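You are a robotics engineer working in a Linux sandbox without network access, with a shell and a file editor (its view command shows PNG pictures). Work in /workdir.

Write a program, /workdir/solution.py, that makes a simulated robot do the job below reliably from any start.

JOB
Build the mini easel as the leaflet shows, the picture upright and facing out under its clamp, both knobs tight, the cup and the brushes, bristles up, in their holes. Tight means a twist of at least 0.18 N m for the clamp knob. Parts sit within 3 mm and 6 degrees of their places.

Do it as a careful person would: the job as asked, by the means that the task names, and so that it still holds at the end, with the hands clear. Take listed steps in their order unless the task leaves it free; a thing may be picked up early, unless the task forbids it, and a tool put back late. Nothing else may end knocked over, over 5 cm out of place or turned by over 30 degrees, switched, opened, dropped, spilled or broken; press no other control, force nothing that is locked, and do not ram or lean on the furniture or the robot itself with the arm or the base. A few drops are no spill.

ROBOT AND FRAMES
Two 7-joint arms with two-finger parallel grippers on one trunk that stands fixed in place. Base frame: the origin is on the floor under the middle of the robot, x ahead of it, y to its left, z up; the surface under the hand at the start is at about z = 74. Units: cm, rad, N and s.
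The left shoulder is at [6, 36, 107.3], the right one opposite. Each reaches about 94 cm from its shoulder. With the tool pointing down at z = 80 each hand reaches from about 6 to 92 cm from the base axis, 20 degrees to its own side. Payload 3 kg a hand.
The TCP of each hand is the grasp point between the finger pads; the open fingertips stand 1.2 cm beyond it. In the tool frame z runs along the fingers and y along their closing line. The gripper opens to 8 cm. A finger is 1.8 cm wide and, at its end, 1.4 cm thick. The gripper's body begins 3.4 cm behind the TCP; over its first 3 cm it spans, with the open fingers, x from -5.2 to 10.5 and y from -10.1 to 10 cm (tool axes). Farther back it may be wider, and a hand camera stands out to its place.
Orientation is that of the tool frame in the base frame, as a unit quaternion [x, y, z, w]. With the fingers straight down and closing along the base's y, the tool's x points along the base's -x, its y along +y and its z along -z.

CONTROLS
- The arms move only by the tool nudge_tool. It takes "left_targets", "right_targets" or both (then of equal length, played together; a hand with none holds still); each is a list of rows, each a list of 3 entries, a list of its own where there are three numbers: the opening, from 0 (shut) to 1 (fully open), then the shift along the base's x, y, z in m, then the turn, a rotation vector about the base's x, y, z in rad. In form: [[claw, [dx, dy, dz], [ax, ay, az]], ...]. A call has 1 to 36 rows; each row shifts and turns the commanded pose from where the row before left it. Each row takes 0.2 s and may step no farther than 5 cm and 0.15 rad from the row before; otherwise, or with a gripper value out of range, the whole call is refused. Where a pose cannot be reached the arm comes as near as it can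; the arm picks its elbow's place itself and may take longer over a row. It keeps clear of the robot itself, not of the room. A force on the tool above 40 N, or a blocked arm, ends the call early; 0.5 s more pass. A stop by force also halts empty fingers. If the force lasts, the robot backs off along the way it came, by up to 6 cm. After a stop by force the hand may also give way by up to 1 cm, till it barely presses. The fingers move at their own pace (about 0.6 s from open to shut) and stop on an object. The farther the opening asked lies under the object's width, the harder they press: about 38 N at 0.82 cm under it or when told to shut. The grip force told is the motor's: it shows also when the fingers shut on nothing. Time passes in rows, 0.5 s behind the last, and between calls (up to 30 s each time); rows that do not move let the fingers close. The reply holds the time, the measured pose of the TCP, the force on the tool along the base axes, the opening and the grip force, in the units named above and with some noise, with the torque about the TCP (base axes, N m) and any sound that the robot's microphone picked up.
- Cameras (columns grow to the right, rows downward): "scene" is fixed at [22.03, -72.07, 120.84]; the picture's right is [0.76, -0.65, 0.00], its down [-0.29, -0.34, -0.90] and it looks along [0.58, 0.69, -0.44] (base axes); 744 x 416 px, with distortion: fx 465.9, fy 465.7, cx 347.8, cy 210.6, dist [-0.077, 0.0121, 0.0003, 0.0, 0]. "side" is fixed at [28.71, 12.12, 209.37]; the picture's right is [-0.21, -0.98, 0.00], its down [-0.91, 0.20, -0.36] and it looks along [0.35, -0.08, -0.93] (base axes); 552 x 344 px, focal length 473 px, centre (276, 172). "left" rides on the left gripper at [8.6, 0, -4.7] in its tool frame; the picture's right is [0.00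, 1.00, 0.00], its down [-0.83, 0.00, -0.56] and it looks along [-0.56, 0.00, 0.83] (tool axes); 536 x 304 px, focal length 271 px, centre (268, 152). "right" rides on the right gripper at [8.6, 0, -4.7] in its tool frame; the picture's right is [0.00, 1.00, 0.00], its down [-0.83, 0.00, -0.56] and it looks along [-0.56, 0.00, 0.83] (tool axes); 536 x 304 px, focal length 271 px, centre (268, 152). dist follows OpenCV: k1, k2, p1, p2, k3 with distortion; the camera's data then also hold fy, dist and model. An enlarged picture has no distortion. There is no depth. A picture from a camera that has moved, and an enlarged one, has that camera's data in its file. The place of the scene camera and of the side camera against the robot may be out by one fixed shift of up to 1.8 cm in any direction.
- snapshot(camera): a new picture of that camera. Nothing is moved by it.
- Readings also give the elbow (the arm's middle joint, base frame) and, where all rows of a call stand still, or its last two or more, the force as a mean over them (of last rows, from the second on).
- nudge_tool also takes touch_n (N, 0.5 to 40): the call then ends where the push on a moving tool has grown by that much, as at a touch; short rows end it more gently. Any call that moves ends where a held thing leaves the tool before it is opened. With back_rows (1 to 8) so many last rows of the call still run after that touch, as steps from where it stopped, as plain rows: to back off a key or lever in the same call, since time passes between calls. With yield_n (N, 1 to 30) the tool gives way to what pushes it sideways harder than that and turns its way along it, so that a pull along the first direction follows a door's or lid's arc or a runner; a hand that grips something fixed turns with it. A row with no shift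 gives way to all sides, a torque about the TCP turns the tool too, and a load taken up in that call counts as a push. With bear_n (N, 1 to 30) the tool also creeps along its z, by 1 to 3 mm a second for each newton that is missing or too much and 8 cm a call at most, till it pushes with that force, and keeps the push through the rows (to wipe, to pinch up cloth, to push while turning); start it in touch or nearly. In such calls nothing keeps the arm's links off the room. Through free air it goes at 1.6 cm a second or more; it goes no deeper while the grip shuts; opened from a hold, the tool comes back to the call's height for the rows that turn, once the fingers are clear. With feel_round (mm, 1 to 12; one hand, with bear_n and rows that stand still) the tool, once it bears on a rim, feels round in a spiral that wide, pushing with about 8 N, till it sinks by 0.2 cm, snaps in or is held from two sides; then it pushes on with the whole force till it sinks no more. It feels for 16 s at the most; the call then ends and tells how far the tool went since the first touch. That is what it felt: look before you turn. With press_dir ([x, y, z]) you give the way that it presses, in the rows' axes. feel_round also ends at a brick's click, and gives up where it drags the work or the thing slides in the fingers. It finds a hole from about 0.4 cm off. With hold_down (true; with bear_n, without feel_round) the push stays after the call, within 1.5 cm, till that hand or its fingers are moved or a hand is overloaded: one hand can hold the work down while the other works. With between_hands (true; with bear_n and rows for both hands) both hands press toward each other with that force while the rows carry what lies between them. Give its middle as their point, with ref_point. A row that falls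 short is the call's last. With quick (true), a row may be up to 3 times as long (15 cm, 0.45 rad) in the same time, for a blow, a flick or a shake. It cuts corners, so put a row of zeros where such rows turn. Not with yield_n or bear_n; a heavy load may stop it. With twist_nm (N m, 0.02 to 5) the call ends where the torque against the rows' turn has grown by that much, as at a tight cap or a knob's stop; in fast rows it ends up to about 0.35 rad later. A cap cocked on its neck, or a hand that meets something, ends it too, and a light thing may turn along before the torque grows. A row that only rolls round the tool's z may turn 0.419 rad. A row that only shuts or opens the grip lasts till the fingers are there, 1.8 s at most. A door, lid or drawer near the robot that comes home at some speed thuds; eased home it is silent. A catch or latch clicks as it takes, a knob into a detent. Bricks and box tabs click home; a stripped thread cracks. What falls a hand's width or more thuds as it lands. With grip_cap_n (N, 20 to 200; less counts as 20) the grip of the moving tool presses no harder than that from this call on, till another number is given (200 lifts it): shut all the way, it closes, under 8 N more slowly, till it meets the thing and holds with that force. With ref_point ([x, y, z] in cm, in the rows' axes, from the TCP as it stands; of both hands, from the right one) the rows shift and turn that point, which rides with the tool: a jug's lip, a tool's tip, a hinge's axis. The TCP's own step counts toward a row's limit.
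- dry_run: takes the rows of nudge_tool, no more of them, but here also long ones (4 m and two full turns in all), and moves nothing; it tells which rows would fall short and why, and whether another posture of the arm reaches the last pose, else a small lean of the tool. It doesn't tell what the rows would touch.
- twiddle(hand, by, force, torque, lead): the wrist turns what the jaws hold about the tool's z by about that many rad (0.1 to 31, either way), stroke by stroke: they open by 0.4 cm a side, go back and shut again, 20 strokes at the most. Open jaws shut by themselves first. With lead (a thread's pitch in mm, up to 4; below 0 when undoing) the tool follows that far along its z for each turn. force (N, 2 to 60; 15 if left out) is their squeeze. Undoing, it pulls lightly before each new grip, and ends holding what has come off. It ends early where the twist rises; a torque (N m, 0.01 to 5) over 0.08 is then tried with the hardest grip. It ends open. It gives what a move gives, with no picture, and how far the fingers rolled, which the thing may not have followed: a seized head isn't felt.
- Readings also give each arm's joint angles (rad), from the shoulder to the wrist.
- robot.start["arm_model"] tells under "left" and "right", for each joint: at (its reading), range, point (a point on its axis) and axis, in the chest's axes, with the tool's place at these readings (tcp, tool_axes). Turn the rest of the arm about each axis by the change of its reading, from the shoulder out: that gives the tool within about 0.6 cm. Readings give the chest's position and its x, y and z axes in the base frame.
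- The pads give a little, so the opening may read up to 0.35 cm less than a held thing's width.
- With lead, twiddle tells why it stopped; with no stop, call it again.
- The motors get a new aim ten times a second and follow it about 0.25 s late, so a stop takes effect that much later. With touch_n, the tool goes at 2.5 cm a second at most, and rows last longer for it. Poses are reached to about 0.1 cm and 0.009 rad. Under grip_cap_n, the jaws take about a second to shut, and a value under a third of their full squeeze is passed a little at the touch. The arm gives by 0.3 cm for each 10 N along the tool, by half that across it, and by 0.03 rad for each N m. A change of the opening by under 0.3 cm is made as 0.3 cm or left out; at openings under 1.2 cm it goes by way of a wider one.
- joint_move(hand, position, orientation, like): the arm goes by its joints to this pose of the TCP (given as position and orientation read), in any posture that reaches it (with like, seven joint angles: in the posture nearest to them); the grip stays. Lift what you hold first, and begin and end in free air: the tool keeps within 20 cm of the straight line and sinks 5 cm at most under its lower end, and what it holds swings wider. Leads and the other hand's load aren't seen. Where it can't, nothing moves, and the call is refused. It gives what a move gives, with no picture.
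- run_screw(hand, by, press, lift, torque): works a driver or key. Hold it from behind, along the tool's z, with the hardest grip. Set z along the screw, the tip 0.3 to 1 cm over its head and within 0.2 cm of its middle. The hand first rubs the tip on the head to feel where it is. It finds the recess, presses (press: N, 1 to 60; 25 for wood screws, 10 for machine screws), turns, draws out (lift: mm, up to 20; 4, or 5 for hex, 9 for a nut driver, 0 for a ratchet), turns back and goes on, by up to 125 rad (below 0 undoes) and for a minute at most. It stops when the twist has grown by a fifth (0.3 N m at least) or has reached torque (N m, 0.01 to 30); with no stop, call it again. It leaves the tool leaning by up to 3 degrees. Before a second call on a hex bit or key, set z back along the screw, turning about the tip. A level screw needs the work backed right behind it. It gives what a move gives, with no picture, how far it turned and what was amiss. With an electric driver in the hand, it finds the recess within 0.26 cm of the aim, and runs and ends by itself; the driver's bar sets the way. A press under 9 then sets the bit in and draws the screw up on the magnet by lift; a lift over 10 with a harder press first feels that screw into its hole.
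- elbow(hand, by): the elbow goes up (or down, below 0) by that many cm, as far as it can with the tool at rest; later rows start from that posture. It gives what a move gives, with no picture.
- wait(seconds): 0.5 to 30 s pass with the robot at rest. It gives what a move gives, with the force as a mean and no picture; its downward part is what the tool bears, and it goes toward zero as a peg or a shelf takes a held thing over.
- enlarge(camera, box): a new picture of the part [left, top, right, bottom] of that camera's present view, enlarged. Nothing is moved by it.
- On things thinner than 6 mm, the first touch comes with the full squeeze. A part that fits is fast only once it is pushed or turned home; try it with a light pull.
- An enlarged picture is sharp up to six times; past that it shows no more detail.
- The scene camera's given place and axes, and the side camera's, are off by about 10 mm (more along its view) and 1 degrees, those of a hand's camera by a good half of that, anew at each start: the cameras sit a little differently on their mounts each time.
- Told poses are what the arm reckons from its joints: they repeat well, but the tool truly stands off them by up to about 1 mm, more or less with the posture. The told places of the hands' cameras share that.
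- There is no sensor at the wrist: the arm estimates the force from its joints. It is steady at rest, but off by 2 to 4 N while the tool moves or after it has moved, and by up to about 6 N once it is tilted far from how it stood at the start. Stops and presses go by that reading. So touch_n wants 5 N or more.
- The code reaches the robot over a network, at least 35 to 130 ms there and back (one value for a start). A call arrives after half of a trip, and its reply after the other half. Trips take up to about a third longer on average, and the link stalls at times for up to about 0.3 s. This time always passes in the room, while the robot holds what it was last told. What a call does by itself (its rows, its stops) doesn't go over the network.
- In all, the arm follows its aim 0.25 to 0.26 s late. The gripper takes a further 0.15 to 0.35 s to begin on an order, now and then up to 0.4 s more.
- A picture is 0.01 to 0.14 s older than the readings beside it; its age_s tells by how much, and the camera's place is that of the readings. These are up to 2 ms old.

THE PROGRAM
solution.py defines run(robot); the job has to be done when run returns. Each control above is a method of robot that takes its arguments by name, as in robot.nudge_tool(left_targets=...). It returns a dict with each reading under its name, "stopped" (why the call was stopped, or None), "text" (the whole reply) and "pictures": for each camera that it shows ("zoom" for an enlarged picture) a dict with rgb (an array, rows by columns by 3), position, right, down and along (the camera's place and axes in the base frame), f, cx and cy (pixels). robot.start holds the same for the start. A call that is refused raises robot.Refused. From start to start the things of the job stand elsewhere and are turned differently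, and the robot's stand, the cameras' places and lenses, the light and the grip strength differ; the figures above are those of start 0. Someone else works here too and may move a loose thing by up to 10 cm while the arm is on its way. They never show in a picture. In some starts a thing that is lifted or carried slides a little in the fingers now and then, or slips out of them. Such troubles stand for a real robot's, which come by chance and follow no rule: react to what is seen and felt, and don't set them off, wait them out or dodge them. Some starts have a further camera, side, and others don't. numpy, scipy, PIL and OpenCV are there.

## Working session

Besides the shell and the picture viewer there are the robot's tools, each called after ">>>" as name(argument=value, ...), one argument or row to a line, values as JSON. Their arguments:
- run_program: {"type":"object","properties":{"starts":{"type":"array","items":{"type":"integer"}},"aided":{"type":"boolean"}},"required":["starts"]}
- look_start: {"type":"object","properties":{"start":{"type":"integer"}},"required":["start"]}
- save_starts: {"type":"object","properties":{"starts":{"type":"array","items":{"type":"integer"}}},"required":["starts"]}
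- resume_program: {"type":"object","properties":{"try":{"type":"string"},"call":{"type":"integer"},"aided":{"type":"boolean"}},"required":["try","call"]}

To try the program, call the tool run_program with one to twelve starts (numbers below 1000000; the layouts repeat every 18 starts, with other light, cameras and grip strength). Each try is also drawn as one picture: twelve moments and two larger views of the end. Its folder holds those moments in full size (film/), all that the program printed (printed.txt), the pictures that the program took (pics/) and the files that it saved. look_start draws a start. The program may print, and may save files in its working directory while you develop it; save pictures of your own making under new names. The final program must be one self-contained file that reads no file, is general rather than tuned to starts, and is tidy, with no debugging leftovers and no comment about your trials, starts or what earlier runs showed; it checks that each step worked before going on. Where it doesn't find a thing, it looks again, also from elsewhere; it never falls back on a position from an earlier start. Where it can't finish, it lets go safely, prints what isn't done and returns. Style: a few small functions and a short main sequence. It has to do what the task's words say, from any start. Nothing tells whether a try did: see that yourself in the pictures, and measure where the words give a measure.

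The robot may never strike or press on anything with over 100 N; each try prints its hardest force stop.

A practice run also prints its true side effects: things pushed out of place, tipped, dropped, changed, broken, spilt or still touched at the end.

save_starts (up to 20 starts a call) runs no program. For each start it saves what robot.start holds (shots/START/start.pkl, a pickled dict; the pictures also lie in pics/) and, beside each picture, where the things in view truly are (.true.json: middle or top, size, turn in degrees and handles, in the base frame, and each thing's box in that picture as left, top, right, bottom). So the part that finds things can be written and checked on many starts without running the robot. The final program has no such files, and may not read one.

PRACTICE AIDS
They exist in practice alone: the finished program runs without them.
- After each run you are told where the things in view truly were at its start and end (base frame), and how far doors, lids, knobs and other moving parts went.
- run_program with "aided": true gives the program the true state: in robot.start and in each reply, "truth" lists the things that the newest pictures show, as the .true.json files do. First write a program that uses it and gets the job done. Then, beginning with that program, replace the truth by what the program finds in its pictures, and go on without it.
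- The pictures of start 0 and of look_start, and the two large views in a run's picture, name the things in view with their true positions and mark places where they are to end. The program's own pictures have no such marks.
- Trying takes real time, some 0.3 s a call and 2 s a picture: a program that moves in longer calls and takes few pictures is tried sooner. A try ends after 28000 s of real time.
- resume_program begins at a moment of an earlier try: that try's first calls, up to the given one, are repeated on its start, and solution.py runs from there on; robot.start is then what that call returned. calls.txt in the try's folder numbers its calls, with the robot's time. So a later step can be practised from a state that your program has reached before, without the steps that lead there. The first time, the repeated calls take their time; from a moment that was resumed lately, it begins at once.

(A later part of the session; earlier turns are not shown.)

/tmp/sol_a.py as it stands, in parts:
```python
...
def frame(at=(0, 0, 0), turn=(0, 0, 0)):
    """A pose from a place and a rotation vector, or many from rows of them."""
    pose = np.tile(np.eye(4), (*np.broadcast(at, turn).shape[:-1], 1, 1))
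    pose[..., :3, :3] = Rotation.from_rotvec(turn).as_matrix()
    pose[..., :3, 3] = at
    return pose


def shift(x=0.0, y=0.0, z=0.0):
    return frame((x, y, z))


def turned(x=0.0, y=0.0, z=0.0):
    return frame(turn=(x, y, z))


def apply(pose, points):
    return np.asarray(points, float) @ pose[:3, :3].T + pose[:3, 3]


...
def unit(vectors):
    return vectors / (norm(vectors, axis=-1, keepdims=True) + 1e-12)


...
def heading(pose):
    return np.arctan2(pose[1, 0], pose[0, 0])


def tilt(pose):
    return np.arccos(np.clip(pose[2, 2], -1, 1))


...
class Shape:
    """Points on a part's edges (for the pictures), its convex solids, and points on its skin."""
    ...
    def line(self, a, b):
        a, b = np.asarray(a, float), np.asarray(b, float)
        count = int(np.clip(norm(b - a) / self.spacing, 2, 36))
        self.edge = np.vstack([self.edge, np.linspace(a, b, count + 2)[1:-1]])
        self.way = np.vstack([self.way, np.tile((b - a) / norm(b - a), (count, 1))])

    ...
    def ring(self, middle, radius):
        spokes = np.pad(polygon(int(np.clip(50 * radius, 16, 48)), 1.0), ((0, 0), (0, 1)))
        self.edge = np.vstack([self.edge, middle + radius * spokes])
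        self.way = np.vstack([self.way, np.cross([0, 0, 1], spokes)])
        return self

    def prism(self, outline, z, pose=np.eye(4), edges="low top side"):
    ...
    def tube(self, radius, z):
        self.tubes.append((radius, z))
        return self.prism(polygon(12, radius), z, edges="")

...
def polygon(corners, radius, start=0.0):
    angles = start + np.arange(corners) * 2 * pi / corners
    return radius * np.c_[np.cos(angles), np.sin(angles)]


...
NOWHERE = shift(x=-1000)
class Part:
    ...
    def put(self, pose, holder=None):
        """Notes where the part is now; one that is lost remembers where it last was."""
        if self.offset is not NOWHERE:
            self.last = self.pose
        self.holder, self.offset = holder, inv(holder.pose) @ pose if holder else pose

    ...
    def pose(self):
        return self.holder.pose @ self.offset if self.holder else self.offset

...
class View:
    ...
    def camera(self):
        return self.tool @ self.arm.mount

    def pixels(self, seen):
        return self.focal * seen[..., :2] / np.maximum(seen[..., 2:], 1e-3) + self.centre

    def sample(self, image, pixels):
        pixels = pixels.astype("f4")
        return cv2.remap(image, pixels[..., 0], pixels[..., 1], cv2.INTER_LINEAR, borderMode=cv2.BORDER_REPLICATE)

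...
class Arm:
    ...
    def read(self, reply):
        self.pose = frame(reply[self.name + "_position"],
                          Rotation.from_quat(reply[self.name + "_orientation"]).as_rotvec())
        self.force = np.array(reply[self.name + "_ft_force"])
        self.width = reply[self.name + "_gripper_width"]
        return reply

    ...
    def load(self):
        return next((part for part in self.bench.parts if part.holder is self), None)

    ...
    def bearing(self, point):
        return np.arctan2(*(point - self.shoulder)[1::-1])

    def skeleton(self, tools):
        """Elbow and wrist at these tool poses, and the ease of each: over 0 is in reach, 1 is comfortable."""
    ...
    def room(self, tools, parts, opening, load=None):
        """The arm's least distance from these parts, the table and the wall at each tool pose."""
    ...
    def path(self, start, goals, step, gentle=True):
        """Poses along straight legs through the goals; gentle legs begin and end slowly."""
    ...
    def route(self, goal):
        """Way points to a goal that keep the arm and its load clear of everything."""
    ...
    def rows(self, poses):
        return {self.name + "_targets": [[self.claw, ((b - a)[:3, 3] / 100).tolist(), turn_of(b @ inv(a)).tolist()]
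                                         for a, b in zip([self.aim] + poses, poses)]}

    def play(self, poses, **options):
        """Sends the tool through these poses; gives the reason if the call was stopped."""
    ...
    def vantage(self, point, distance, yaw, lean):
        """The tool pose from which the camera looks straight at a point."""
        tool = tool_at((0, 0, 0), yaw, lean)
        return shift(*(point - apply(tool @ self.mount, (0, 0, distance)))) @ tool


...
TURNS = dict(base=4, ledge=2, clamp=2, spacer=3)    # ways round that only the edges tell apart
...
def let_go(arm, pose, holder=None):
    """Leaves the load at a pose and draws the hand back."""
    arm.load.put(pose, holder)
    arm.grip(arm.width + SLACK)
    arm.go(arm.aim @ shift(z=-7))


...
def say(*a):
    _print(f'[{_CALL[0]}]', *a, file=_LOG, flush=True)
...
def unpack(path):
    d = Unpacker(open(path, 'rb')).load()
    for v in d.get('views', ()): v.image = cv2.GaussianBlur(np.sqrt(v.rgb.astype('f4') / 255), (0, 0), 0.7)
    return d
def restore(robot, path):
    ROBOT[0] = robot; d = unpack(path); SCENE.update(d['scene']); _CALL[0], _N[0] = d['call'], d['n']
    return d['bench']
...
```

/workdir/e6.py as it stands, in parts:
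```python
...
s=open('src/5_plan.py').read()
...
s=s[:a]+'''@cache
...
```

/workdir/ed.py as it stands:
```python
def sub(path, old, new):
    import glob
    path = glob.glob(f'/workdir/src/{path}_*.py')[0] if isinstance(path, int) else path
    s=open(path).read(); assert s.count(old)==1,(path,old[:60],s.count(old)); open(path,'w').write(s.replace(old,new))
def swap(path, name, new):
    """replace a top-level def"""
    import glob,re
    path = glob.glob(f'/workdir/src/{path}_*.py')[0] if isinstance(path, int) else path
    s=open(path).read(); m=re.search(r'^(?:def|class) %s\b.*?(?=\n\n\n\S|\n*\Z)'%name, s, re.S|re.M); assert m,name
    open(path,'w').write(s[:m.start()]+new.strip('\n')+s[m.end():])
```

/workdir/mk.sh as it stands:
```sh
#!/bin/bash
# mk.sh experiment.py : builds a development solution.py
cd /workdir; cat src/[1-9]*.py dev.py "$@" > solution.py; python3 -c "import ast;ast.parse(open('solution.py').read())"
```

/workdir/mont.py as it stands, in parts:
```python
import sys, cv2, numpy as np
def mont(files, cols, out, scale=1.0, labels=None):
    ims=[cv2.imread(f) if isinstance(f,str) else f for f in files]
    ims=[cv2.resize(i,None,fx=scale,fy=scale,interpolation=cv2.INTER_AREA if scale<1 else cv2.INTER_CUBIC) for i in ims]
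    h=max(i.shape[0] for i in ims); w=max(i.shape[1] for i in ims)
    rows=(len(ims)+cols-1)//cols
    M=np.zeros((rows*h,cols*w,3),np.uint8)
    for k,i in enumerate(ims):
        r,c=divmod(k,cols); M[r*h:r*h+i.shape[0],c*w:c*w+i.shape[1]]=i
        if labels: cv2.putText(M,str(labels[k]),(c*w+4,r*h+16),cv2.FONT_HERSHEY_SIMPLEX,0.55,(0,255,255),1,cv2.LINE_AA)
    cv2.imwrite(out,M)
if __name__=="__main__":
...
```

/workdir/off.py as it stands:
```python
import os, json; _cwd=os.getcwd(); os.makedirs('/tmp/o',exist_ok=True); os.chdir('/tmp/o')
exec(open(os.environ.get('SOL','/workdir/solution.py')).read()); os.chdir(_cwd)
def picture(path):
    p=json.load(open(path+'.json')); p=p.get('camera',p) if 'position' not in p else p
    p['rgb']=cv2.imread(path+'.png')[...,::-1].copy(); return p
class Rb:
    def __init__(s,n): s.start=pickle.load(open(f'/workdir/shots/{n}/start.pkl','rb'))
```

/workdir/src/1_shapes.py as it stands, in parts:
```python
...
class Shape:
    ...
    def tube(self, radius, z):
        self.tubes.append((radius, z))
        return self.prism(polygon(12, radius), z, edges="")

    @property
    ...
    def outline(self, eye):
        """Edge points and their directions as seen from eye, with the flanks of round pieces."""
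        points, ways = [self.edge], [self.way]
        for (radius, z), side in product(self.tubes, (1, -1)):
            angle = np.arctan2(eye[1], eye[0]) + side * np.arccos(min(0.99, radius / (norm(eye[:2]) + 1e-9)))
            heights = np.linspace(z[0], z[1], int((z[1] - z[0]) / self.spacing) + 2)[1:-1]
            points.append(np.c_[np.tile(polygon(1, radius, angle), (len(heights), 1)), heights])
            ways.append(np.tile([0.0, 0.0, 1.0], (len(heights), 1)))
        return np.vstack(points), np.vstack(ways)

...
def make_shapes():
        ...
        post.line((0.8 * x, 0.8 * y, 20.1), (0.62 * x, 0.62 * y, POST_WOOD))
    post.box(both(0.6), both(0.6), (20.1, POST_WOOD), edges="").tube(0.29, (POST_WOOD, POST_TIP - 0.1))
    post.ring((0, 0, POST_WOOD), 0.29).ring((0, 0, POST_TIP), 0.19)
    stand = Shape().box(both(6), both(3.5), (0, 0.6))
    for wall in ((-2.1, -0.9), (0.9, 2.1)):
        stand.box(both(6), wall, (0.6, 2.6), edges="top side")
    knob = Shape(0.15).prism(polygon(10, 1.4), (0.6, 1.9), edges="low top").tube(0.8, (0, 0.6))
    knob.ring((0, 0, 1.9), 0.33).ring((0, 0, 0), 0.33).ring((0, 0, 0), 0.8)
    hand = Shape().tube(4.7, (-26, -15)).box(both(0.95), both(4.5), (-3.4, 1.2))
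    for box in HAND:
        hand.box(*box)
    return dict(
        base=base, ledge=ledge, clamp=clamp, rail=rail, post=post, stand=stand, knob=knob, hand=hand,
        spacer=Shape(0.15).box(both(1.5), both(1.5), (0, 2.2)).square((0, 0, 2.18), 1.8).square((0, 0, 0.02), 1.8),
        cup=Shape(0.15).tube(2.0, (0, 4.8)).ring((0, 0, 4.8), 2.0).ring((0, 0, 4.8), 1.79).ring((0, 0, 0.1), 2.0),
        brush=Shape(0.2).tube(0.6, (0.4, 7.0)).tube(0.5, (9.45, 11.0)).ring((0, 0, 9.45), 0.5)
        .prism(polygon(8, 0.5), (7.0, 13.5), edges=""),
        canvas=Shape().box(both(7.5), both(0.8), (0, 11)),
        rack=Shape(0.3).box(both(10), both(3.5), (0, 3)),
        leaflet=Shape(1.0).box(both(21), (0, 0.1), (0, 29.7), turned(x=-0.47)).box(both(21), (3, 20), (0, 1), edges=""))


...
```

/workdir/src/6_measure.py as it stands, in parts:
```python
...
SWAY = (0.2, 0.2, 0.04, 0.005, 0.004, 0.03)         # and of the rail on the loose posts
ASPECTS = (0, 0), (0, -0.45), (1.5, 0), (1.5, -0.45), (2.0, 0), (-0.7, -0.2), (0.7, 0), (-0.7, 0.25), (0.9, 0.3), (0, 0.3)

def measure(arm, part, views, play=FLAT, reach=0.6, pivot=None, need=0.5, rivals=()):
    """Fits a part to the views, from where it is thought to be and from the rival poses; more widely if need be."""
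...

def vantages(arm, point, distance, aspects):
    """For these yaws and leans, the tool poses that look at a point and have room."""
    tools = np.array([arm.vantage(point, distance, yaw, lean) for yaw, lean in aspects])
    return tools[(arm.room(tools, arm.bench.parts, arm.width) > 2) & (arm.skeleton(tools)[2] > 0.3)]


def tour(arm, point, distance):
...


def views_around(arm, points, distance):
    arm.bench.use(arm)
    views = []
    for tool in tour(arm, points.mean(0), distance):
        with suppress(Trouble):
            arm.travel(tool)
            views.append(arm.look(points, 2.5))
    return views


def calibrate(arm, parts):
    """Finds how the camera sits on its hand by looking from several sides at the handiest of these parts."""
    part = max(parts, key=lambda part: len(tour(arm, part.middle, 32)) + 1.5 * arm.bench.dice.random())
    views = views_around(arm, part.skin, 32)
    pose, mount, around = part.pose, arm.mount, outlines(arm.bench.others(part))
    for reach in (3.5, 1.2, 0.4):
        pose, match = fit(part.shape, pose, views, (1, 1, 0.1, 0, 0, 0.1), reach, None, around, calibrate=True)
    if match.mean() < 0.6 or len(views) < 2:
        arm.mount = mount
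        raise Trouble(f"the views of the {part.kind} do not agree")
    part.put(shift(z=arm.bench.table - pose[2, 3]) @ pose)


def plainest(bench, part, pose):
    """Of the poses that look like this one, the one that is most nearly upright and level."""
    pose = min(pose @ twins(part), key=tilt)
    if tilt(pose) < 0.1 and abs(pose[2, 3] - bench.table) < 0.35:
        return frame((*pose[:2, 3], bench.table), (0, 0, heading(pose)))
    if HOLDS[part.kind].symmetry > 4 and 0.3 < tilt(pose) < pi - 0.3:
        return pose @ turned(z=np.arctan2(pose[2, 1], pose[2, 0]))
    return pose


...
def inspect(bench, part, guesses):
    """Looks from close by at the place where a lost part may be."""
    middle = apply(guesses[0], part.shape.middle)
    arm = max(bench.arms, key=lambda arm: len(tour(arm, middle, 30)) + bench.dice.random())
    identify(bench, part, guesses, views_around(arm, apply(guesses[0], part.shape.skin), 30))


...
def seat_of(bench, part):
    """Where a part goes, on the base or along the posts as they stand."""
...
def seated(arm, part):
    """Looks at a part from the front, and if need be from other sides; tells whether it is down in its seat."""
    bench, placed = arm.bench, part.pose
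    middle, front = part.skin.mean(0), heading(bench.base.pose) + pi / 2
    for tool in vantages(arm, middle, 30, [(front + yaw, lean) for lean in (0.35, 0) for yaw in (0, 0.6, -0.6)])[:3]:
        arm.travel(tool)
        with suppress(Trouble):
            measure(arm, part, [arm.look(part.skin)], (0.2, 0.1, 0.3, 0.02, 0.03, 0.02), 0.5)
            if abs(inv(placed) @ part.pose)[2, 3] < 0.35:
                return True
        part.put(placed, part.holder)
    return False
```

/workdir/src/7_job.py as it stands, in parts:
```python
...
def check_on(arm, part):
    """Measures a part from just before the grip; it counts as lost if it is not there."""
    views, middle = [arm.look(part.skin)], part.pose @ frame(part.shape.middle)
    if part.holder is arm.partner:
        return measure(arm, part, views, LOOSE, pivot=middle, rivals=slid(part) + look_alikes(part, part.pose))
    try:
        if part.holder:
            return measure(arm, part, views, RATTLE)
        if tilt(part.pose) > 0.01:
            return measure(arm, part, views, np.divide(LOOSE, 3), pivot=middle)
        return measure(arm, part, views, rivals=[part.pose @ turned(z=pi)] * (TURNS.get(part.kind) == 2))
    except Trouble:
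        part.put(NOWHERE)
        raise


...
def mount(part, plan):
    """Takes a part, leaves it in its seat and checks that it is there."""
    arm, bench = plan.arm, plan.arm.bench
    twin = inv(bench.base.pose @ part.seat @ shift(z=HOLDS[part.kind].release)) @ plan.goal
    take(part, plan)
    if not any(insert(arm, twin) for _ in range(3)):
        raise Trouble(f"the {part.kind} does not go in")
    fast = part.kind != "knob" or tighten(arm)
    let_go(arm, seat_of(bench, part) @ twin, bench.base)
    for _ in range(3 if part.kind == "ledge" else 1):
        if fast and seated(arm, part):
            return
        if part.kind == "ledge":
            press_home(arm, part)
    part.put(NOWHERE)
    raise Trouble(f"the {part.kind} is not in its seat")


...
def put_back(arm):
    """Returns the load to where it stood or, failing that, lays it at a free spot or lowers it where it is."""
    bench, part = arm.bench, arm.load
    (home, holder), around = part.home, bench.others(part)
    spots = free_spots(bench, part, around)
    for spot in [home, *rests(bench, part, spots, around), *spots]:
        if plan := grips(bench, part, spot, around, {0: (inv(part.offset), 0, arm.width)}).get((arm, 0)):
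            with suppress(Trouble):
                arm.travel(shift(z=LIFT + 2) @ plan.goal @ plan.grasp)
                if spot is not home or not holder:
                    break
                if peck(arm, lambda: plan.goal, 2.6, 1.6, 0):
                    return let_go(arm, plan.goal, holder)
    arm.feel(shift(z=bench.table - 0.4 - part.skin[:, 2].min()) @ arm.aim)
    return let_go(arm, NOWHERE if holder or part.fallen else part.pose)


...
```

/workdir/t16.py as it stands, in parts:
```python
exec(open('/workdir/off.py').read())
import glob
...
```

View /tmp/m.png

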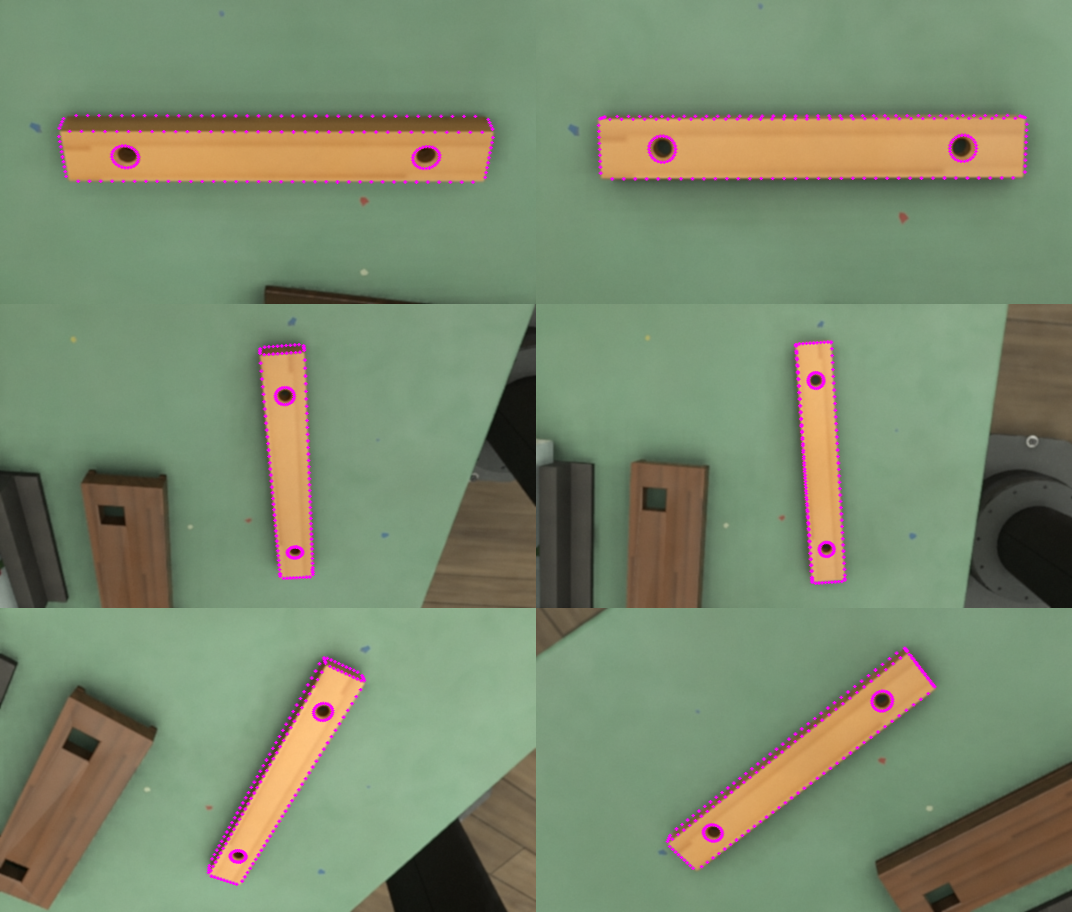

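```bash
cd /workdir && grep -nE "joint|PRINT|DROP|HANDOVER|TAKE" runs/049_start71/log.txt | cut -c1-260 | awk '{k=$0; sub(/^[0-9]+:\[[0-9]+\]/,"",k); k=substr(k,1,60); if(!(k in s)){s[k]=1; print}}' | head -50; python3 -c "
import pickle; s=pickle.load(open('/workdir/shots/0/start.pkl','rb')); m=s['arm_model']
for n in m: print(n, m[n]['range'], m[n]['at'])"; grep -l "joint [0-9] at its end" runs/04[0-9]_start*/log.txt
```

```text
12:[107] TAKE ledge left merit 0.84 from [48.11 13.85] tilt 0 to [46. 48. 74.] tilt 0 tool z [-0.28 -0.1  -0.96] [-0.   -0.3  -0.96]
17:[127] TAKE clamp right merit 0.60 from [ 48.19 -35.39] tilt 0 to [46. 28. 74.] tilt 0 tool z [ 0.06  0.29 -0.96] [ 0.21  0.21 -0.96]
22:[149] PRINT Trying again: the clamp did not come down on the table.
28:[241] TAKE clamp right merit 0.64 from [ 47.94 -35.33] tilt 0 to [42. 28. 74.] tilt 0 tool z [ 0.06  0.29 -0.96] [ 0.21 -0.21 -0.96]
32:[259]    > nudge_tool {}  ['right hand out of reach, approached as far as the arm can: row 14 (row 14: joint 4 at its end (1 is at the shoulder); short by 0.7 cm and 0.035 rad)']
33:[259] PRINT Trying again: the right hand did not arrive: out of reach.
40:[354] TAKE base left merit 1.00 from [70.24  7.66] tilt 0 to [54.  8. 74.] tilt 0 tool z [ 0.02  0.17 -0.98] [-0.17 -0.   -0.98]
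43:[368] DROP base at [65.1  8.4 82.7] tilt 3
44:[371] PRINT Trying again: practice drop.
51:[480] TAKE base left merit 1.00 from [64.18  8.43] tilt 0 to [54.  8. 74.] tilt 0 tool z [-0.08  0.16 -0.98] [-0.17 -0.   -0.98]
65:[554] TAKE post left merit 0.92 from [64.34 40.82] tilt 0 to [56.6   1.99 75.56] tilt 10 tool z [ 0. -0. -1.] [-0.17  0.   -0.98]
68:[567] DROP post at [ 61.5  18.6 116.3] tilt 6
77:[682]   HANDOVER True
78:[682] TAKE post left merit 0.97 from [63.44 11.39] tilt 90 to [43.76 17.08 97.54] tilt 62 tool z [-0. -0. -1.] [-0.73 -0.35 -0.58]
81:[694] TAKE post right merit 1.00 from [43.76 17.08] tilt 62 to [56.61  2.06 75.56] tilt 10 tool z [-0.05  0.88 -0.47] [-0.17  0.   -0.98]
95:[732] TAKE post left merit 1.00 from [62.03 35.9 ] tilt 0 to [56.73 14.04 75.57] tilt 10 tool z [ 0. -0. -1.] [-0.17  0.   -0.98]
98:[745] DROP post at [59.7 14.  98.6] tilt 10
135:[928] TAKE post left merit 1.00 from [73.82 16.27] tilt 0 to [56.7  14.06 75.57] tilt 10 tool z [ 0.  0. -1.] [-0.17  0.   -0.98]
149:[961] TAKE spacer left merit 0.42 from [33.45 24.18] tilt 0 to [59.87 14.02 93.56] tilt 10 tool z [ 0.  0. -1.] [-0.17  0.   -0.98]
168:[996] TAKE spacer right merit 0.68 from [35.66 14.67] tilt 0 to [59.86  1.96 93.64] tilt 10 tool z [ 0.  0. -1.] [-0.17  0.   -0.98]
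171:[1009] DROP spacer at [ 38.2  13.4 101.2] tilt 1
180:[1122] TAKE spacer right merit 0.65 from [41.36 11.83] tilt 0 to [59.76  2.04 93.64] tilt 10 tool z [ 0.  0. -1.] [-0.17  0.   -0.98]
199:[1160] TAKE ledge left merit 0.70 from [46.09 47.92] tilt 0 to [58.77  8.01 93.27] tilt 10 tool z [-0.  0. -1.] [-0.17  0.   -0.98]
202:[1173] DROP ledge at [ 52.4  30.2 106. ] tilt 5
212:[1289] TAKE ledge left merit 0.49 from [50.82 38.83] tilt 172 to [48.01  0.17 99.23] tilt 90 tool z [-0.11 -0.08 -0.99] [-0.42 -0.91  0.01]
215:[1301] TAKE ledge right merit 0.66 from [48.01  0.17] tilt 90 to [58.77  8.04 93.27] tilt 10 tool z [ 0.42  0.91 -0.01] [-0.17  0.   -0.98]
244:[1453] TAKE ledge right merit 0.42 from [65.74 -8.01] tilt 0 to [58.76  8.05 93.27] tilt 10 tool z [-0.01  0.   -1.  ] [-0.17  0.   -0.98]
355:[1677] PRINT Trying again: the ledge does not go in.
361:[1771] TAKE ledge right merit 0.64 from [66.17 -7.91] tilt 1 to [58.82  8.08 93.2 ] tilt 10 tool z [-0.01  0.01 -1.  ] [-0.17  0.   -0.98]
379:[1811] TAKE canvas right merit 0.57 from [ 60.72 -28.22] tilt 0 to [56.2   8.03 82.68] tilt 10 tool z [ 0. -0. -1.] [-0.17  0.   -0.98]
398:[1848] TAKE clamp right merit 0.63 from [ 41.89 -44.01] tilt 0 to [58.93  8.03 92.87] tilt 10 tool z [ 0.   -0.01 -1.  ] [-0.17  0.   -0.98]
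401:[1858] DROP clamp at [ 55.   -6.9 105.5] tilt 7
422:[2302] TAKE clamp right merit 0.73 from [55.23 -6.38] tilt 167 to [ 55.45  -2.61 110.63] tilt 82 tool z [ 0.05 -0.07 -1.  ] [-0.01  0.99 -0.17]
425:[2317] TAKE clamp left merit 0.62 from [55.45 -2.61] tilt 82 to [58.92  8.05 92.87] tilt 10 tool z [ 0.04 -0.99 -0.15] [-0.17  0.   -0.98]
442:[2359] TAKE rail left merit 0.77 from [ 41.02 -15.2 ] tilt 0 to [60.32  8.04 95.87] tilt 10 tool z [ 0. -0. -1.] [-0.17  0.   -0.98]
445:[2369] DROP rail at [ 44.1 -11.6 100.6] tilt 2
464:[2776] TAKE rail left merit 0.87 from [ 45.84 -18.48] tilt 0 to [60.29  8.1  95.87] tilt 10 tool z [-0.  0. -1.] [-0.17  0.   -0.98]
481:[2813] TAKE knob left merit 0.80 from [40.31 -0.74] tilt 0 to [60.61 14.13 97.78] tilt 10 tool z [-0. -0. -1.] [-0.17 -0.   -0.98]
507:[2860] TAKE knob left merit 0.83 from [ 34.6  -17.76] tilt 0 to [60.64  2.12 97.85] tilt 10 tool z [ 0. -0. -1.] [-0.17  0.   -0.98]
533:[2907] PRINT Trying again: the cup cannot be found.
left [[-2.86234, 2.86234], [-1.72788, 1.72788], [-2.86234, 2.86234], [0.10472, 3.03687], [-2.86234, 2.86234], [-0.57596, 3.12414], [-3.64774, 2.07694]] [0.07086, -0.31538, 0.10367, 2.50106, 0.03944, 0.9547, 0.14608]
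right [[-2.86234, 2.86234], [-1.72788, 1.72788], [-2.86234, 2.86234], [0.10472, 3.03687], [-2.86234, 2.86234], [-0.57596, 3.12414], [-3.64774, 2.07694]] [0.10647, -0.00506, 0.07924, 2.20592, 0.00087, 0.94091, 0.18727]
runs/040_start4/log.txt
runs/049_start71/log.txt
```

```bash
cd /workdir && ls runs/049_start69/*brush*.jpg
```

```text
runs/049_start69/fit100_brush.jpg
runs/049_start69/fit101_brush.jpg
runs/049_start69/fit102_brush.jpg
runs/049_start69/fit103_brush.jpg
runs/049_start69/fit104_brush.jpg
runs/049_start69/fit105_brush.jpg
runs/049_start69/fit106_brush.jpg
runs/049_start69/fit109_brush.jpg
runs/049_start69/fit112_brush.jpg
runs/049_start69/fit115_brush.jpg
runs/049_start69/fit116_brush.jpg
runs/049_start69/fit119_brush.jpg
runs/049_start69/i1479_brush.jpg
runs/049_start69/i1599_brush.jpg
runs/049_start69/z1831_brush.jpg
runs/049_start69/z1864_brush.jpg
```

```bash
cd /workdir && sed -n '17,33p;213,222p' runs/049_start71/log.txt | cut -c1-250; sed -n '222,260p' runs/049_start71/log.txt | cut -c1-250 | head -24; python3 mont.py /tmp/m.png 3 0.6 runs/049_start69/fit10[0-3]_brush.jpg runs/049_start69/fit11[56]_brush.jpg
```

```text
[127] TAKE clamp right merit 0.60 from [ 48.19 -35.39] tilt 0 to [46. 28. 74.] tilt 0 tool z [ 0.06  0.29 -0.96] [ 0.21  0.21 -0.96]
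[135]   fit#3 clamp  0.99/93 0.74/59 moved [-0.03  0.06 -0.   -0.   -0.   -0.  ] at [ 48.12 -35.41  74.  ]
[139]   width 5.04 F [ 0.4 -0.1 -0.4]
[143]   fit#4 clamp held 1.00/100 0.09/-47 0.07/-63 0.04/-71 0.01/-78 0.01/-73 moved [-0.01  0.02  0.03  0.03  0.06  0.16] at [ 48.08 -35.36  80.07]
[149]   bring TOUCH [-0.05  0.01  1.22 -0.01 -0.13 -0.27] F [0.3 0.2 0.6]
[149] PRINT Trying again: the clamp did not come down on the table.
[149] SAVED c149
[149]   clear [(None, 6.23), ('clamp', 4.97)] [45.95 27.94 76.63]
[217] found [('base', 70.2, 7.7, 173), ('spacer', 33.5, 24.1, -120), ('spacer', 35.7, 14.6, 177), ('ledge', 46.2, 48.0, 90), ('clamp', 47.9, -35.3, 79), ('rail', 42.1, -15.0, -83), ('knob', 40.3, -0.7, -70), ('knob', 34.6, -17.8, -68), ('cup', -1000.
[241] INSPECT 1 guesses 6 views [51.7  -8.14 76.4 ] -> cup at [51.7 -7.9 76.4] tilt 0 [([51.6, -7.9, 76.4], 0)] fits 0.87/455 0.17/-114
[241] SAVED s0
[241] TAKE clamp right merit 0.64 from [ 47.94 -35.33] tilt 0 to [42. 28. 74.] tilt 0 tool z [ 0.06  0.29 -0.96] [ 0.21 -0.21 -0.96]
[249]   fit#5 clamp  0.57/33 0.45/18 0.57/32 0.46/19 moved [ 0.67 -0.36 -0.    0.   -0.    0.08] at [ 48.43 -34.74  74.85]
[253]   width 4.97 F [ 0.6  0.  -1.5]
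[257]   fit#6 clamp held 0.41/12 0.60/39 0.42/16 0.35/7 0.06/-36 0.02/-43 0.56/29 0.80/66 0.89/77 0.38/15 0.29/-1 0.30/-1 moved [-0.56 -0.01 -0.9   0.08 -0.49 -0.18] at [ 48.28 -35.32  79.94]
[259]    > nudge_tool {}  ['right hand out of reach, approached as far as the arm can: row 14 (row 14: joint 4 at its end (1 is at the shoulder); short by 0.7 cm and 0.035 rad)']
[259] PRINT Trying again: the right hand did not arrive: out of reach.
[1294]   fit#39 ledge  0.85/111 moved [ 0.01 -0.02 -0.06  0.32  0.22 -0.12] at [50.8  38.83 75.65]
[1298]   width 5.14 F [-1.8 -0.6 -2.1]
[1301] TAKE ledge right merit 0.66 from [48.01  0.17] tilt 90 to [58.77  8.04 93.27] tilt 10 tool z [ 0.42  0.91 -0.01] [-0.17  0.   -0.98]
[1306]   fit#40 ledge  0.93/104 0.89/102 0.59/51 0.58/57 0.57/57 0.46/37 0.93/104 0.53/38 0.66/48 0.89/78 0.74/78 0.41/20 0.54/35 0.58/41 0.68/57 0.43/20 0.55/31 0.71/51 0.58/58 0.39/18 0.47/30 0.44/23 0.60/41 0.48/24 0.59/32 0.66/38 moved [ 0.02  0.
[1315]   width 5.14 F [-1.3  3.2 -3.1]
[1319]   fit#41 ledge held 0.89/92 0.73/67 0.41/28 0.38/21 0.32/4 0.32/4 moved [-0.16 -0.    0.02  0.01  0.25  0.01] at [47.98  0.15 99.07]
[1322] PRINT Trying again: the right hand did not arrive: out of reach.
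[1322] SAVED c1322
[1322]   clear [(None, 6.26), ('ledge', 5.14)] [ 52.48   7.54 105.51]
[1329]    > nudge_tool {}  ['right hand out of reach, approached as far as the arm can: row 2 (row 2: joint 1 at its end (1 is at the shoulder); short by 0.7 cm and 0.0 rad)']
[1329]    > nudge_tool {}  ['right hand out of reach, approached as far as the arm can: row 2 (row 2: joint 1 at its end (1 is at the shoulder); short by 0.7 cm and 0.0 rad)']
[1331]    > nudge_tool {}  ['right hand out of reach, approached as far as the arm can: row 2 (row 2: joint 1 at its end (1 is at the shoulder); short by 1.1 cm and 0.0 rad)']
[1333]    > nudge_tool {}  ['right hand out of reach, approached as far as the arm can: row 14 (row 14: joint 1 at its end (1 is at the shoulder); short by 1.2 cm and 0.017 rad)']
[1335]    > nudge_tool {}  ['right hand out of reach, approached as far as the arm can: row 4 (row 4: joint 1 at its end (1 is at the shoulder); short by 0.4 cm and 0.035 rad)']
[1337]    > nudge_tool {}  ['right hand out of reach, approached as far as the arm can: row 1 (row 1: joint 1 at its end (1 is at the shoulder); short by 0.3 cm and 0.0 rad)']
[1339]    > nudge_tool {}  ['right hand out of reach, approached as far as the arm can: row 3 (row 3: joint 1 at its end (1 is at the shoulder); short by 0.3 cm and 0.017 rad)']
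[1341]    > nudge_tool {}  ['right hand out of reach, approached as far as the arm can: row 2 (row 2: joint 1 at its end (1 is at the shoulder); short by 0.8 cm and 0.017 rad)']
[1343]    > nudge_tool {}  ['right hand out of reach, approached as far as the arm can: row 2 (row 2: joint 1 at its end (1 is at the shoulder); short by 1.2 cm and 0.017 rad)']
[1345]    > nudge_tool {}  ['right hand out of reach, approached as far as the arm can: row 1 (row 1: joint 1 at its end (1 is at the shoulder); short by 0.4 cm and 0.0 rad)']
[1347]    > nudge_tool {}  ['right hand out of reach, approached as far as the arm can: row 1 (row 1: joint 1 at its end (1 is at the shoulder); short by 0.4 cm and 0.0 rad)']
[1349]    > nudge_tool {}  ['right hand out of reach, approached as far as the arm can: row 2 (row 2: joint 1 at its end (1 is at the shoulder); short by 1.0 cm and 0.017 rad)']
[1351]    > nudge_tool {}  ['right hand out of reach, approached as far as the arm can: row 1 (row 1: joint 1 at its end (1 is at the shoulder); short by 0.3 cm and 0.017 rad)']
[1353]    > nudge_tool {}  ['right hand out of reach, approached as far as the arm can: row 1 (row 1: joint 1 at its end (1 is at the shoulder); short by 0.3 cm and 0.0 rad)']
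[1355]    > nudge_tool {}  ['right hand out of reach, approached as far as the arm can: row 1 (row 1: joint 1 at its end (1 is at the shoulder); short by 0.3 cm and 0.0 rad)']
[1357]    > nudge_tool {}  ['right hand out of reach, approached as far as the arm can: row 4 (row 4: joint 1 at its end (1 is at the shoulder); short by 0.4 cm and 0.035 rad)']
[1359]    > nudge_tool {}  ['right hand out of reach, approached as far as the arm can: row 5 (row 5: joint 1 at its end (1 is at the shoulder); short by 0.7 cm and 0.07 rad)']
[1361]    > nudge_tool {}  ['right hand out of reach, approached as far as the arm can: row 2 (row 2: joint 1 at its end (1 is at the shoulder); short by 0.5 cm and 0.035 rad)']
[1363]    > nudge_tool {}  ['right hand out of reach, approached as far as the arm can: row 3 (row 3: joint 1 at its end (1 is at the shoulder); short by 2.0 cm and 0.017 rad)']
[1365]    > nudge_tool {}  ['right hand out of reach, approached as far as the arm can: row 2 (row 2: joint 1 at its end (1 is at the shoulder); short by 0.6 cm and 0.035 rad)']
[1426] found [('base', 53.9, 8.1, -90), ('ledge', 65.7, -8.0, -1), ('clamp', 41.9, -44.0, -37), ('rail', 42.0, -14.9, -83), ('knob', 40.2, -0.8, -73), ('knob', 34.6, -17.8, -69), ('cup', -1000.0, 0.0, 0), ('rack', 63.0, 31.2, 62), ('stand', 60.7, -28
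[1453] INSPECT 1 guesses 6 views [51.65 -7.86 76.4 ] -> cup at [51.7 -7.9 76.4] tilt 0 [([51.6, -7.9, 76.4], 0)] fits 0.91/494 0.20/-79
[1453] SAVED s5_1453
[1453] TAKE ledge right merit 0.42 from [65.74 -8.01] tilt 0 to [58.76  8.05 93.27] tilt 10 tool z [-0.01  0.   -1.  ] [-0.17  0.   -0.98]
[1459]   fit#42 ledge  0.65/51 0.27/-5 0.65/50 0.35/7 moved [ 1.05  0.09  0.    0.   -0.    0.09] at [66.79 -7.93 74.62]
```

View /tmp/m.png

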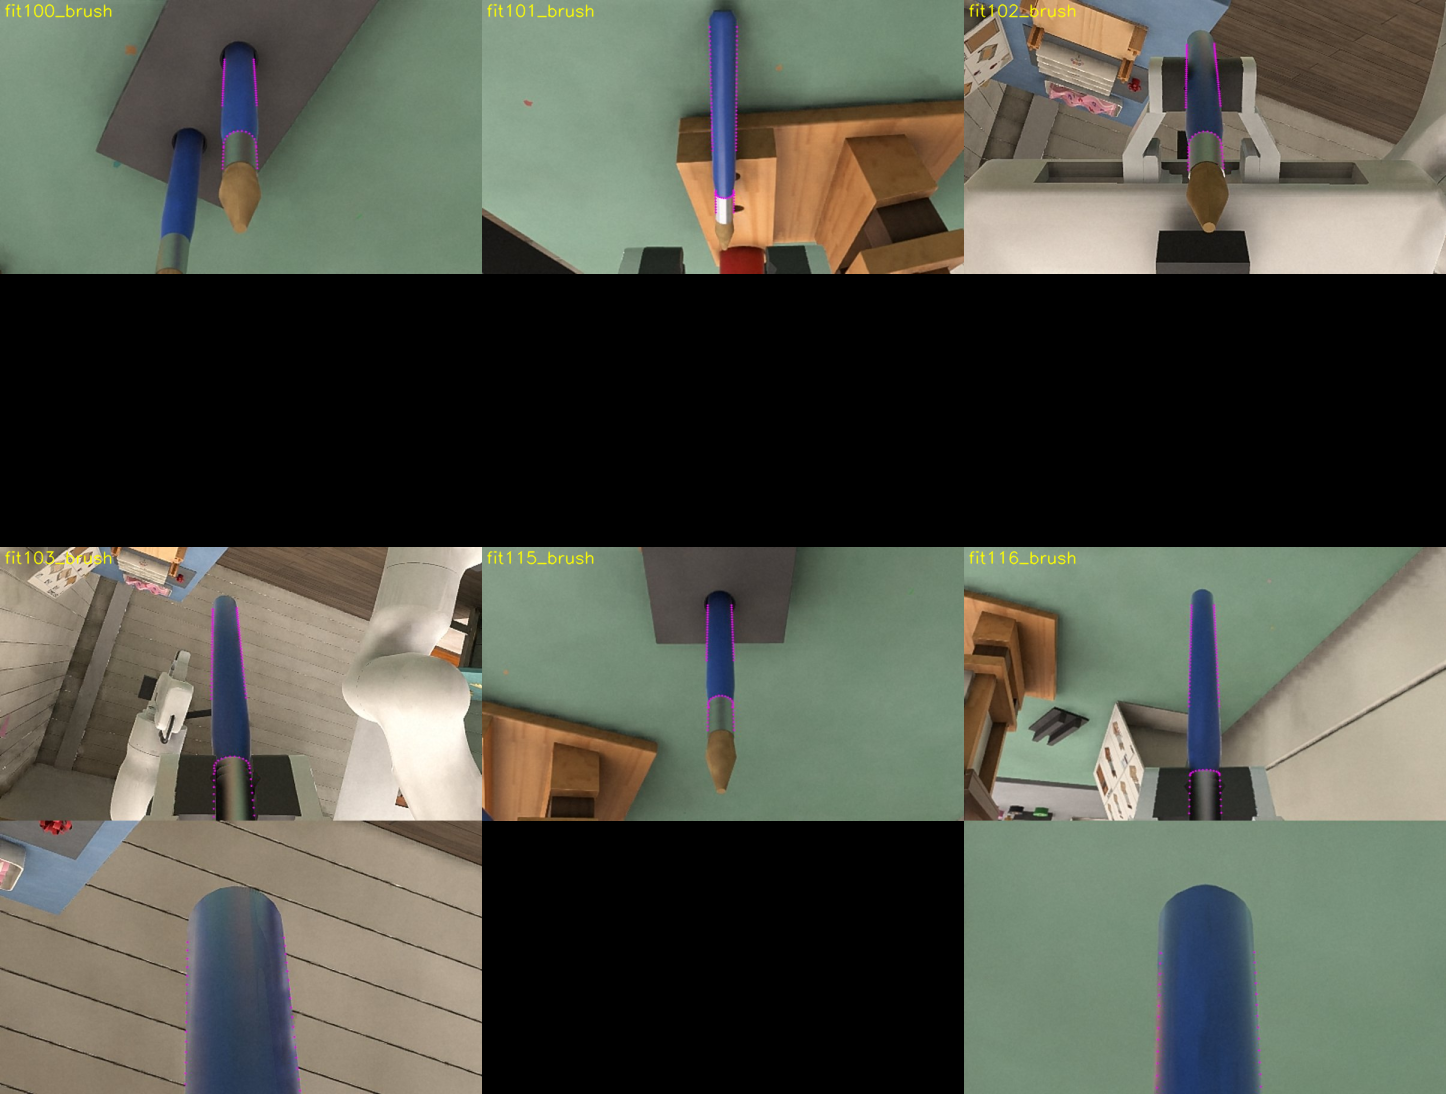

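```bash
cd /workdir && cat > t17.py <<'E'
exec(open('/workdir/off.py').read())
d=unpack(sys.argv[1]); part=d['part']; ims=[]
for v in d['views'][:6]:
    ax=part.pose[:3,2]; ray=unit(part.middle-v.camera[:3,3]); side=unit(np.cross(ax,ray))
    z,s=np.meshgrid(np.arange(-1.5,15,0.0125),np.arange(-1,1,0.0125))
    P=part.pose[:3,3]+z[...,None]*ax+s[...,None]*side
    im=v.sample(v.rgb[...,::-1].copy(),v.pixels(apply(inv(v.camera),P)))
    for k in range(-1,15): cv2.line(im,(int((k+1.5)*80),0),(int((k+1.5)*80),14),(255,255,255),1); cv2.putText(im,str(k),(int((k+1.5)*80)+3,14),0,.45,(255,255,255))
    cv2.putText(im,'%.0f'%np.degrees(np.arccos(ax@ray)),(3,150),0,.5,(0,255,255))
    ims.append(im)
cv2.imwrite('/tmp/m.png',np.vstack(ims))
E
python3 t17.py runs/049_start69/i1599.pkl
```

```text
(no output)
```

View /tmp/m.png

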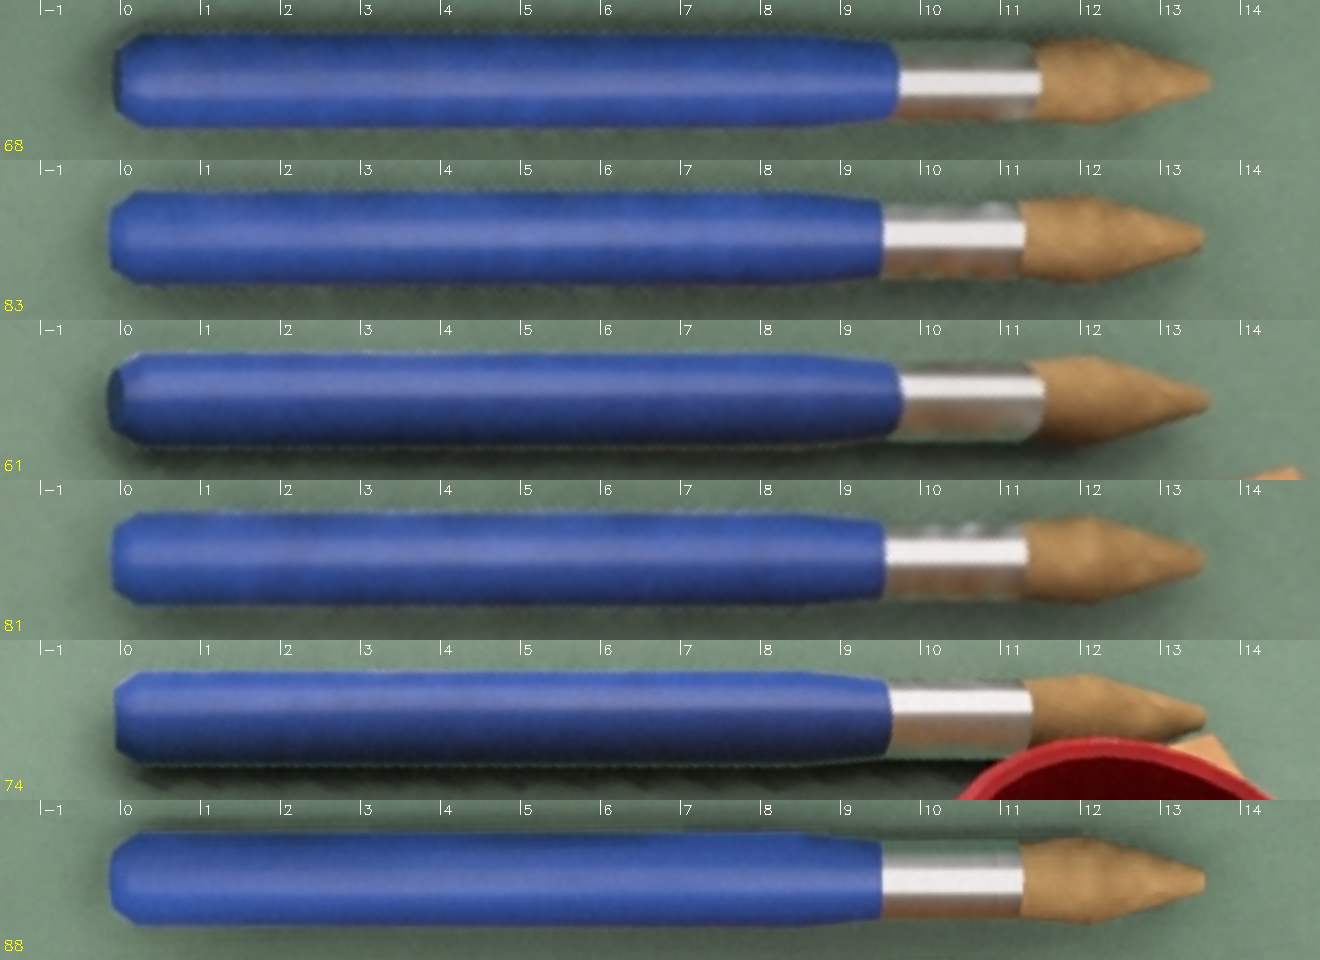

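```bash
cd /workdir && cat > e1.py <<'E'
from ed import *
sub(1,'''        self.tubes.append((radius, z))
        return self.prism(polygon(12, radius), z, edges="")
''','''        """A round piece; one that tapers has two radii."""
        self.tubes.append((np.resize(radius, 2), z))
        return self.prism(polygon(12, np.min(radius)), z, edges="")
''')
sub(1,'''        for (radius, z), side in product(self.tubes, (1, -1)):
            angle = np.arctan2(eye[1], eye[0]) + side * np.arccos(min(0.99, radius / (norm(eye[:2]) + 1e-9)))
            heights = np.linspace(z[0], z[1], int((z[1] - z[0]) / self.spacing) + 2)[1:-1]
            points.append(np.c_[np.tile(polygon(1, radius, angle), (len(heights), 1)), heights])
            ways.append(np.tile([0.0, 0.0, 1.0], (len(heights), 1)))
''','''        for (radii, (low, top)), side in product(self.tubes, (1, -1)):
            level = radii[0] + (radii[1] - radii[0]) * (eye[2] - low) / (top - low)
            angle = np.arctan2(eye[1], eye[0]) + side * np.arccos(np.clip(level / (norm(eye[:2]) + 1e-9), -0.99, 0.99))
            a, b = np.c_[radii[:, None] * polygon(1, 1, angle), (low, top)]
            points.append(np.linspace(a, b, int((top - low) / self.spacing) + 2)[1:-1])
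            ways.append(np.tile(unit(b - a), (len(points[-1]), 1)))
''')
sub(1,'''    hand = Shape().tube(4.7''','''    brush = Shape(0.2).ring((0, 0, 0), 0.32).ring((0, 0, 9.55), 0.49).ring((0, 0, 11.3), 0.49)
    profile = np.array([(0.32, 0), (0.59, 0.3), (0.59, 8.6), (0.49, 9.55), (0.49, 11.3), (0.55, 12.15), (0.12, 13.6)])
    for ends in zip(profile, profile[1:]):
        brush.tube(*np.transpose(ends))
    hand = Shape().tube(4.7''')
sub(1,'''        brush=Shape(0.2).tube(0.6, (0.4, 7.0)).tube(0.5, (9.45, 11.0)).ring((0, 0, 9.45), 0.5)
        .prism(polygon(8, 0.5), (7.0, 13.5), edges=""),
''','')
sub(1,"stand=stand, knob=knob, hand=hand,","stand=stand, knob=knob, brush=brush, hand=hand,")
# views from two distances
swap(6,'vantages','''def vantages(arm, point, aspects):
    """For these distances, yaws and leans, the tool poses that look at a point and have room."""
    tools = np.array([arm.vantage(point, *aspect) for aspect in aspects])
    return tools[(arm.room(tools, arm.bench.parts, arm.width) > 2) & (arm.skeleton(tools)[2] > 0.3)]
''')
swap(6,'tour','''def tour(arm, point):
    return vantages(arm, point, [(far, arm.bearing(point) / 2 - arm.side * yaw, lean) for far, yaw, lean in ASPECTS])[:6]
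''')
sub(6,'''ASPECTS = (0, 0), (0, -0.45), (1.5, 0), (1.5, -0.45), (2.0, 0), (-0.7, -0.2), (0.7, 0), (-0.7, 0.25), (0.9, 0.3), (0, 0.3)''',
'''ASPECTS = ((21, 0, 0), (36, 0, -0.45), (36, 1.5, 0), (22, 1.5, -0.45), (30, 2.0, 0), (30, -0.7, -0.2), (22, 0.7, 0),
           (34, 0, 0), (30, 1.5, -0.45), (32, 0.7, -0.2), (32, -0.7, 0.25), (32, 0.9, 0.3), (32, 0, 0.3))''')
sub(6,"def views_around(arm, points, distance):","def views_around(arm, points):")
sub(6,"tour(arm, points.mean(0), distance)","tour(arm, points.mean(0))")
sub(6,"tour(arm, part.middle, 32)","tour(arm, part.middle)")
sub(6,"views_around(arm, part.skin, 32)","views_around(arm, part.skin)")
sub(6,"tour(arm, middle, 30)","tour(arm, middle)")
sub(6,"part.shape.skin), 30))","part.shape.skin)))")
sub(6,"vantages(arm, middle, 30, [(front + yaw, lean)","vantages(arm, middle, [(30, front + yaw, lean)")
sub(6,'''    if tilt(pose) < 0.1 and abs(pose[2, 3] - bench.table) < 0.35:
        return frame((*pose[:2, 3], bench.table), (0, 0, heading(pose)))
''','''    level = frame((*pose[:2, 3], bench.table), (0, 0, heading(pose)))
    if tilt(pose) < 0.3 and abs(apply(pose, part.shape.skin) - apply(level, part.shape.skin))[:, 2].max() < 0.3:
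        return level
''')
sub(7,'''        return measure(arm, part, views, rivals=[part.pose @ turned(z=pi)] * (TURNS.get(part.kind) == 2))
''','''        height = part.pose[2, 3]
        measure(arm, part, views, (1, 1, 0.08, 0, 0, 0.3), rivals=[part.pose @ turned(z=pi)] * (TURNS.get(part.kind) == 2))
        return part.put(shift(z=height - part.pose[2, 3]) @ part.pose)
''')
sub(7,'''    let_go(arm, seat_of(bench, part) @ twin, bench.base)
    for _ in range(3 if part.kind == "ledge" else 1):
        if fast and seated(arm, part):
            return
''','''    let_go(arm, seat_of(bench, part) @ twin)
    for _ in range(3 if part.kind == "ledge" else 1):
        if fast and seated(arm, part):
            return part.put(part.pose, bench.base)
''')
sub(7,"return let_go(arm, NOWHERE if holder or part.fallen else part.pose)","return let_go(arm, NOWHERE)")
E
python3 e1.py && grep -n "def measure" -A3 src/6_measure.py | head -5; cat ed.py
cat > x21.py <<'E'
@traced
def run(robot):
    b=restore(robot,'/workdir/runs/049_start71/c1322.pkl'); arm=b.arms[1]; goal=arm.pose
    def tellj(tag,r): say(tag, np.array(r['right_joint angles']), 'elbow', r['right_elbow'], arm.pose[:3,3], arm.pose[:3,2])
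    tellj('start',arm.read(robot.wait(seconds=0.5))); arm.aim=arm.pose
    tellj('elbow',arm.read(robot.elbow(hand='right',by=20)))
    poses=arm.path(arm.aim,arm.route(goal),3.0)
    say(robot.dry_run(**arm.rows(poses[:36]))['text'][-400:])
    for k in range(0,len(poses),3):
        arm.play(poses[k:k+3]); tellj(k,arm.read(robot.wait(seconds=0.5)))
E
./mk.sh x21.py; sed -n 1314,1324p runs/049_start71/calls.txt
```

```text
14:def measure(arm, part, views, play=FLAT, reach=0.6, pivot=None, need=0.5, rivals=()):
15-    """Fits a part to the views, from where it is thought to be and from the rival poses; more widely if need be."""
16-    around, fits = outlines(arm.bench.others(part) + [arm.partner.hand]), []
17-    for scope in (1, 2.5):
def sub(path, old, new):
    import glob
    path = glob.glob(f'/workdir/src/{path}_*.py')[0] if isinstance(path, int) else path
    s=open(path).read(); assert s.count(old)==1,(path,old[:60],s.count(old)); open(path,'w').write(s.replace(old,new))
def swap(path, name, new):
    """replace a top-level def"""
    import glob,re
    path = glob.glob(f'/workdir/src/{path}_*.py')[0] if isinstance(path, int) else path
    s=open(path).read(); m=re.search(r'^(?:def|class) %s\b.*?(?=\n\n\n\S|\n*\Z)'%name, s, re.S|re.M); assert m,name
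    open(path,'w').write(s[:m.start()]+new.strip('\n')+s[m.end():])
1314 2310.8 s nudge_tool
1315 2311.9 s wait
1316 2313.1 s nudge_tool
1317 2314.2 s wait
1318 2314.3 s enlarge
1319 2314.5 s enlarge
1320 2316.1 s elbow
1321 2323.9 s nudge_tool
1322 2326.5 s nudge_tool
1323 2326.7 s enlarge
1324 2327.8 s wait
```

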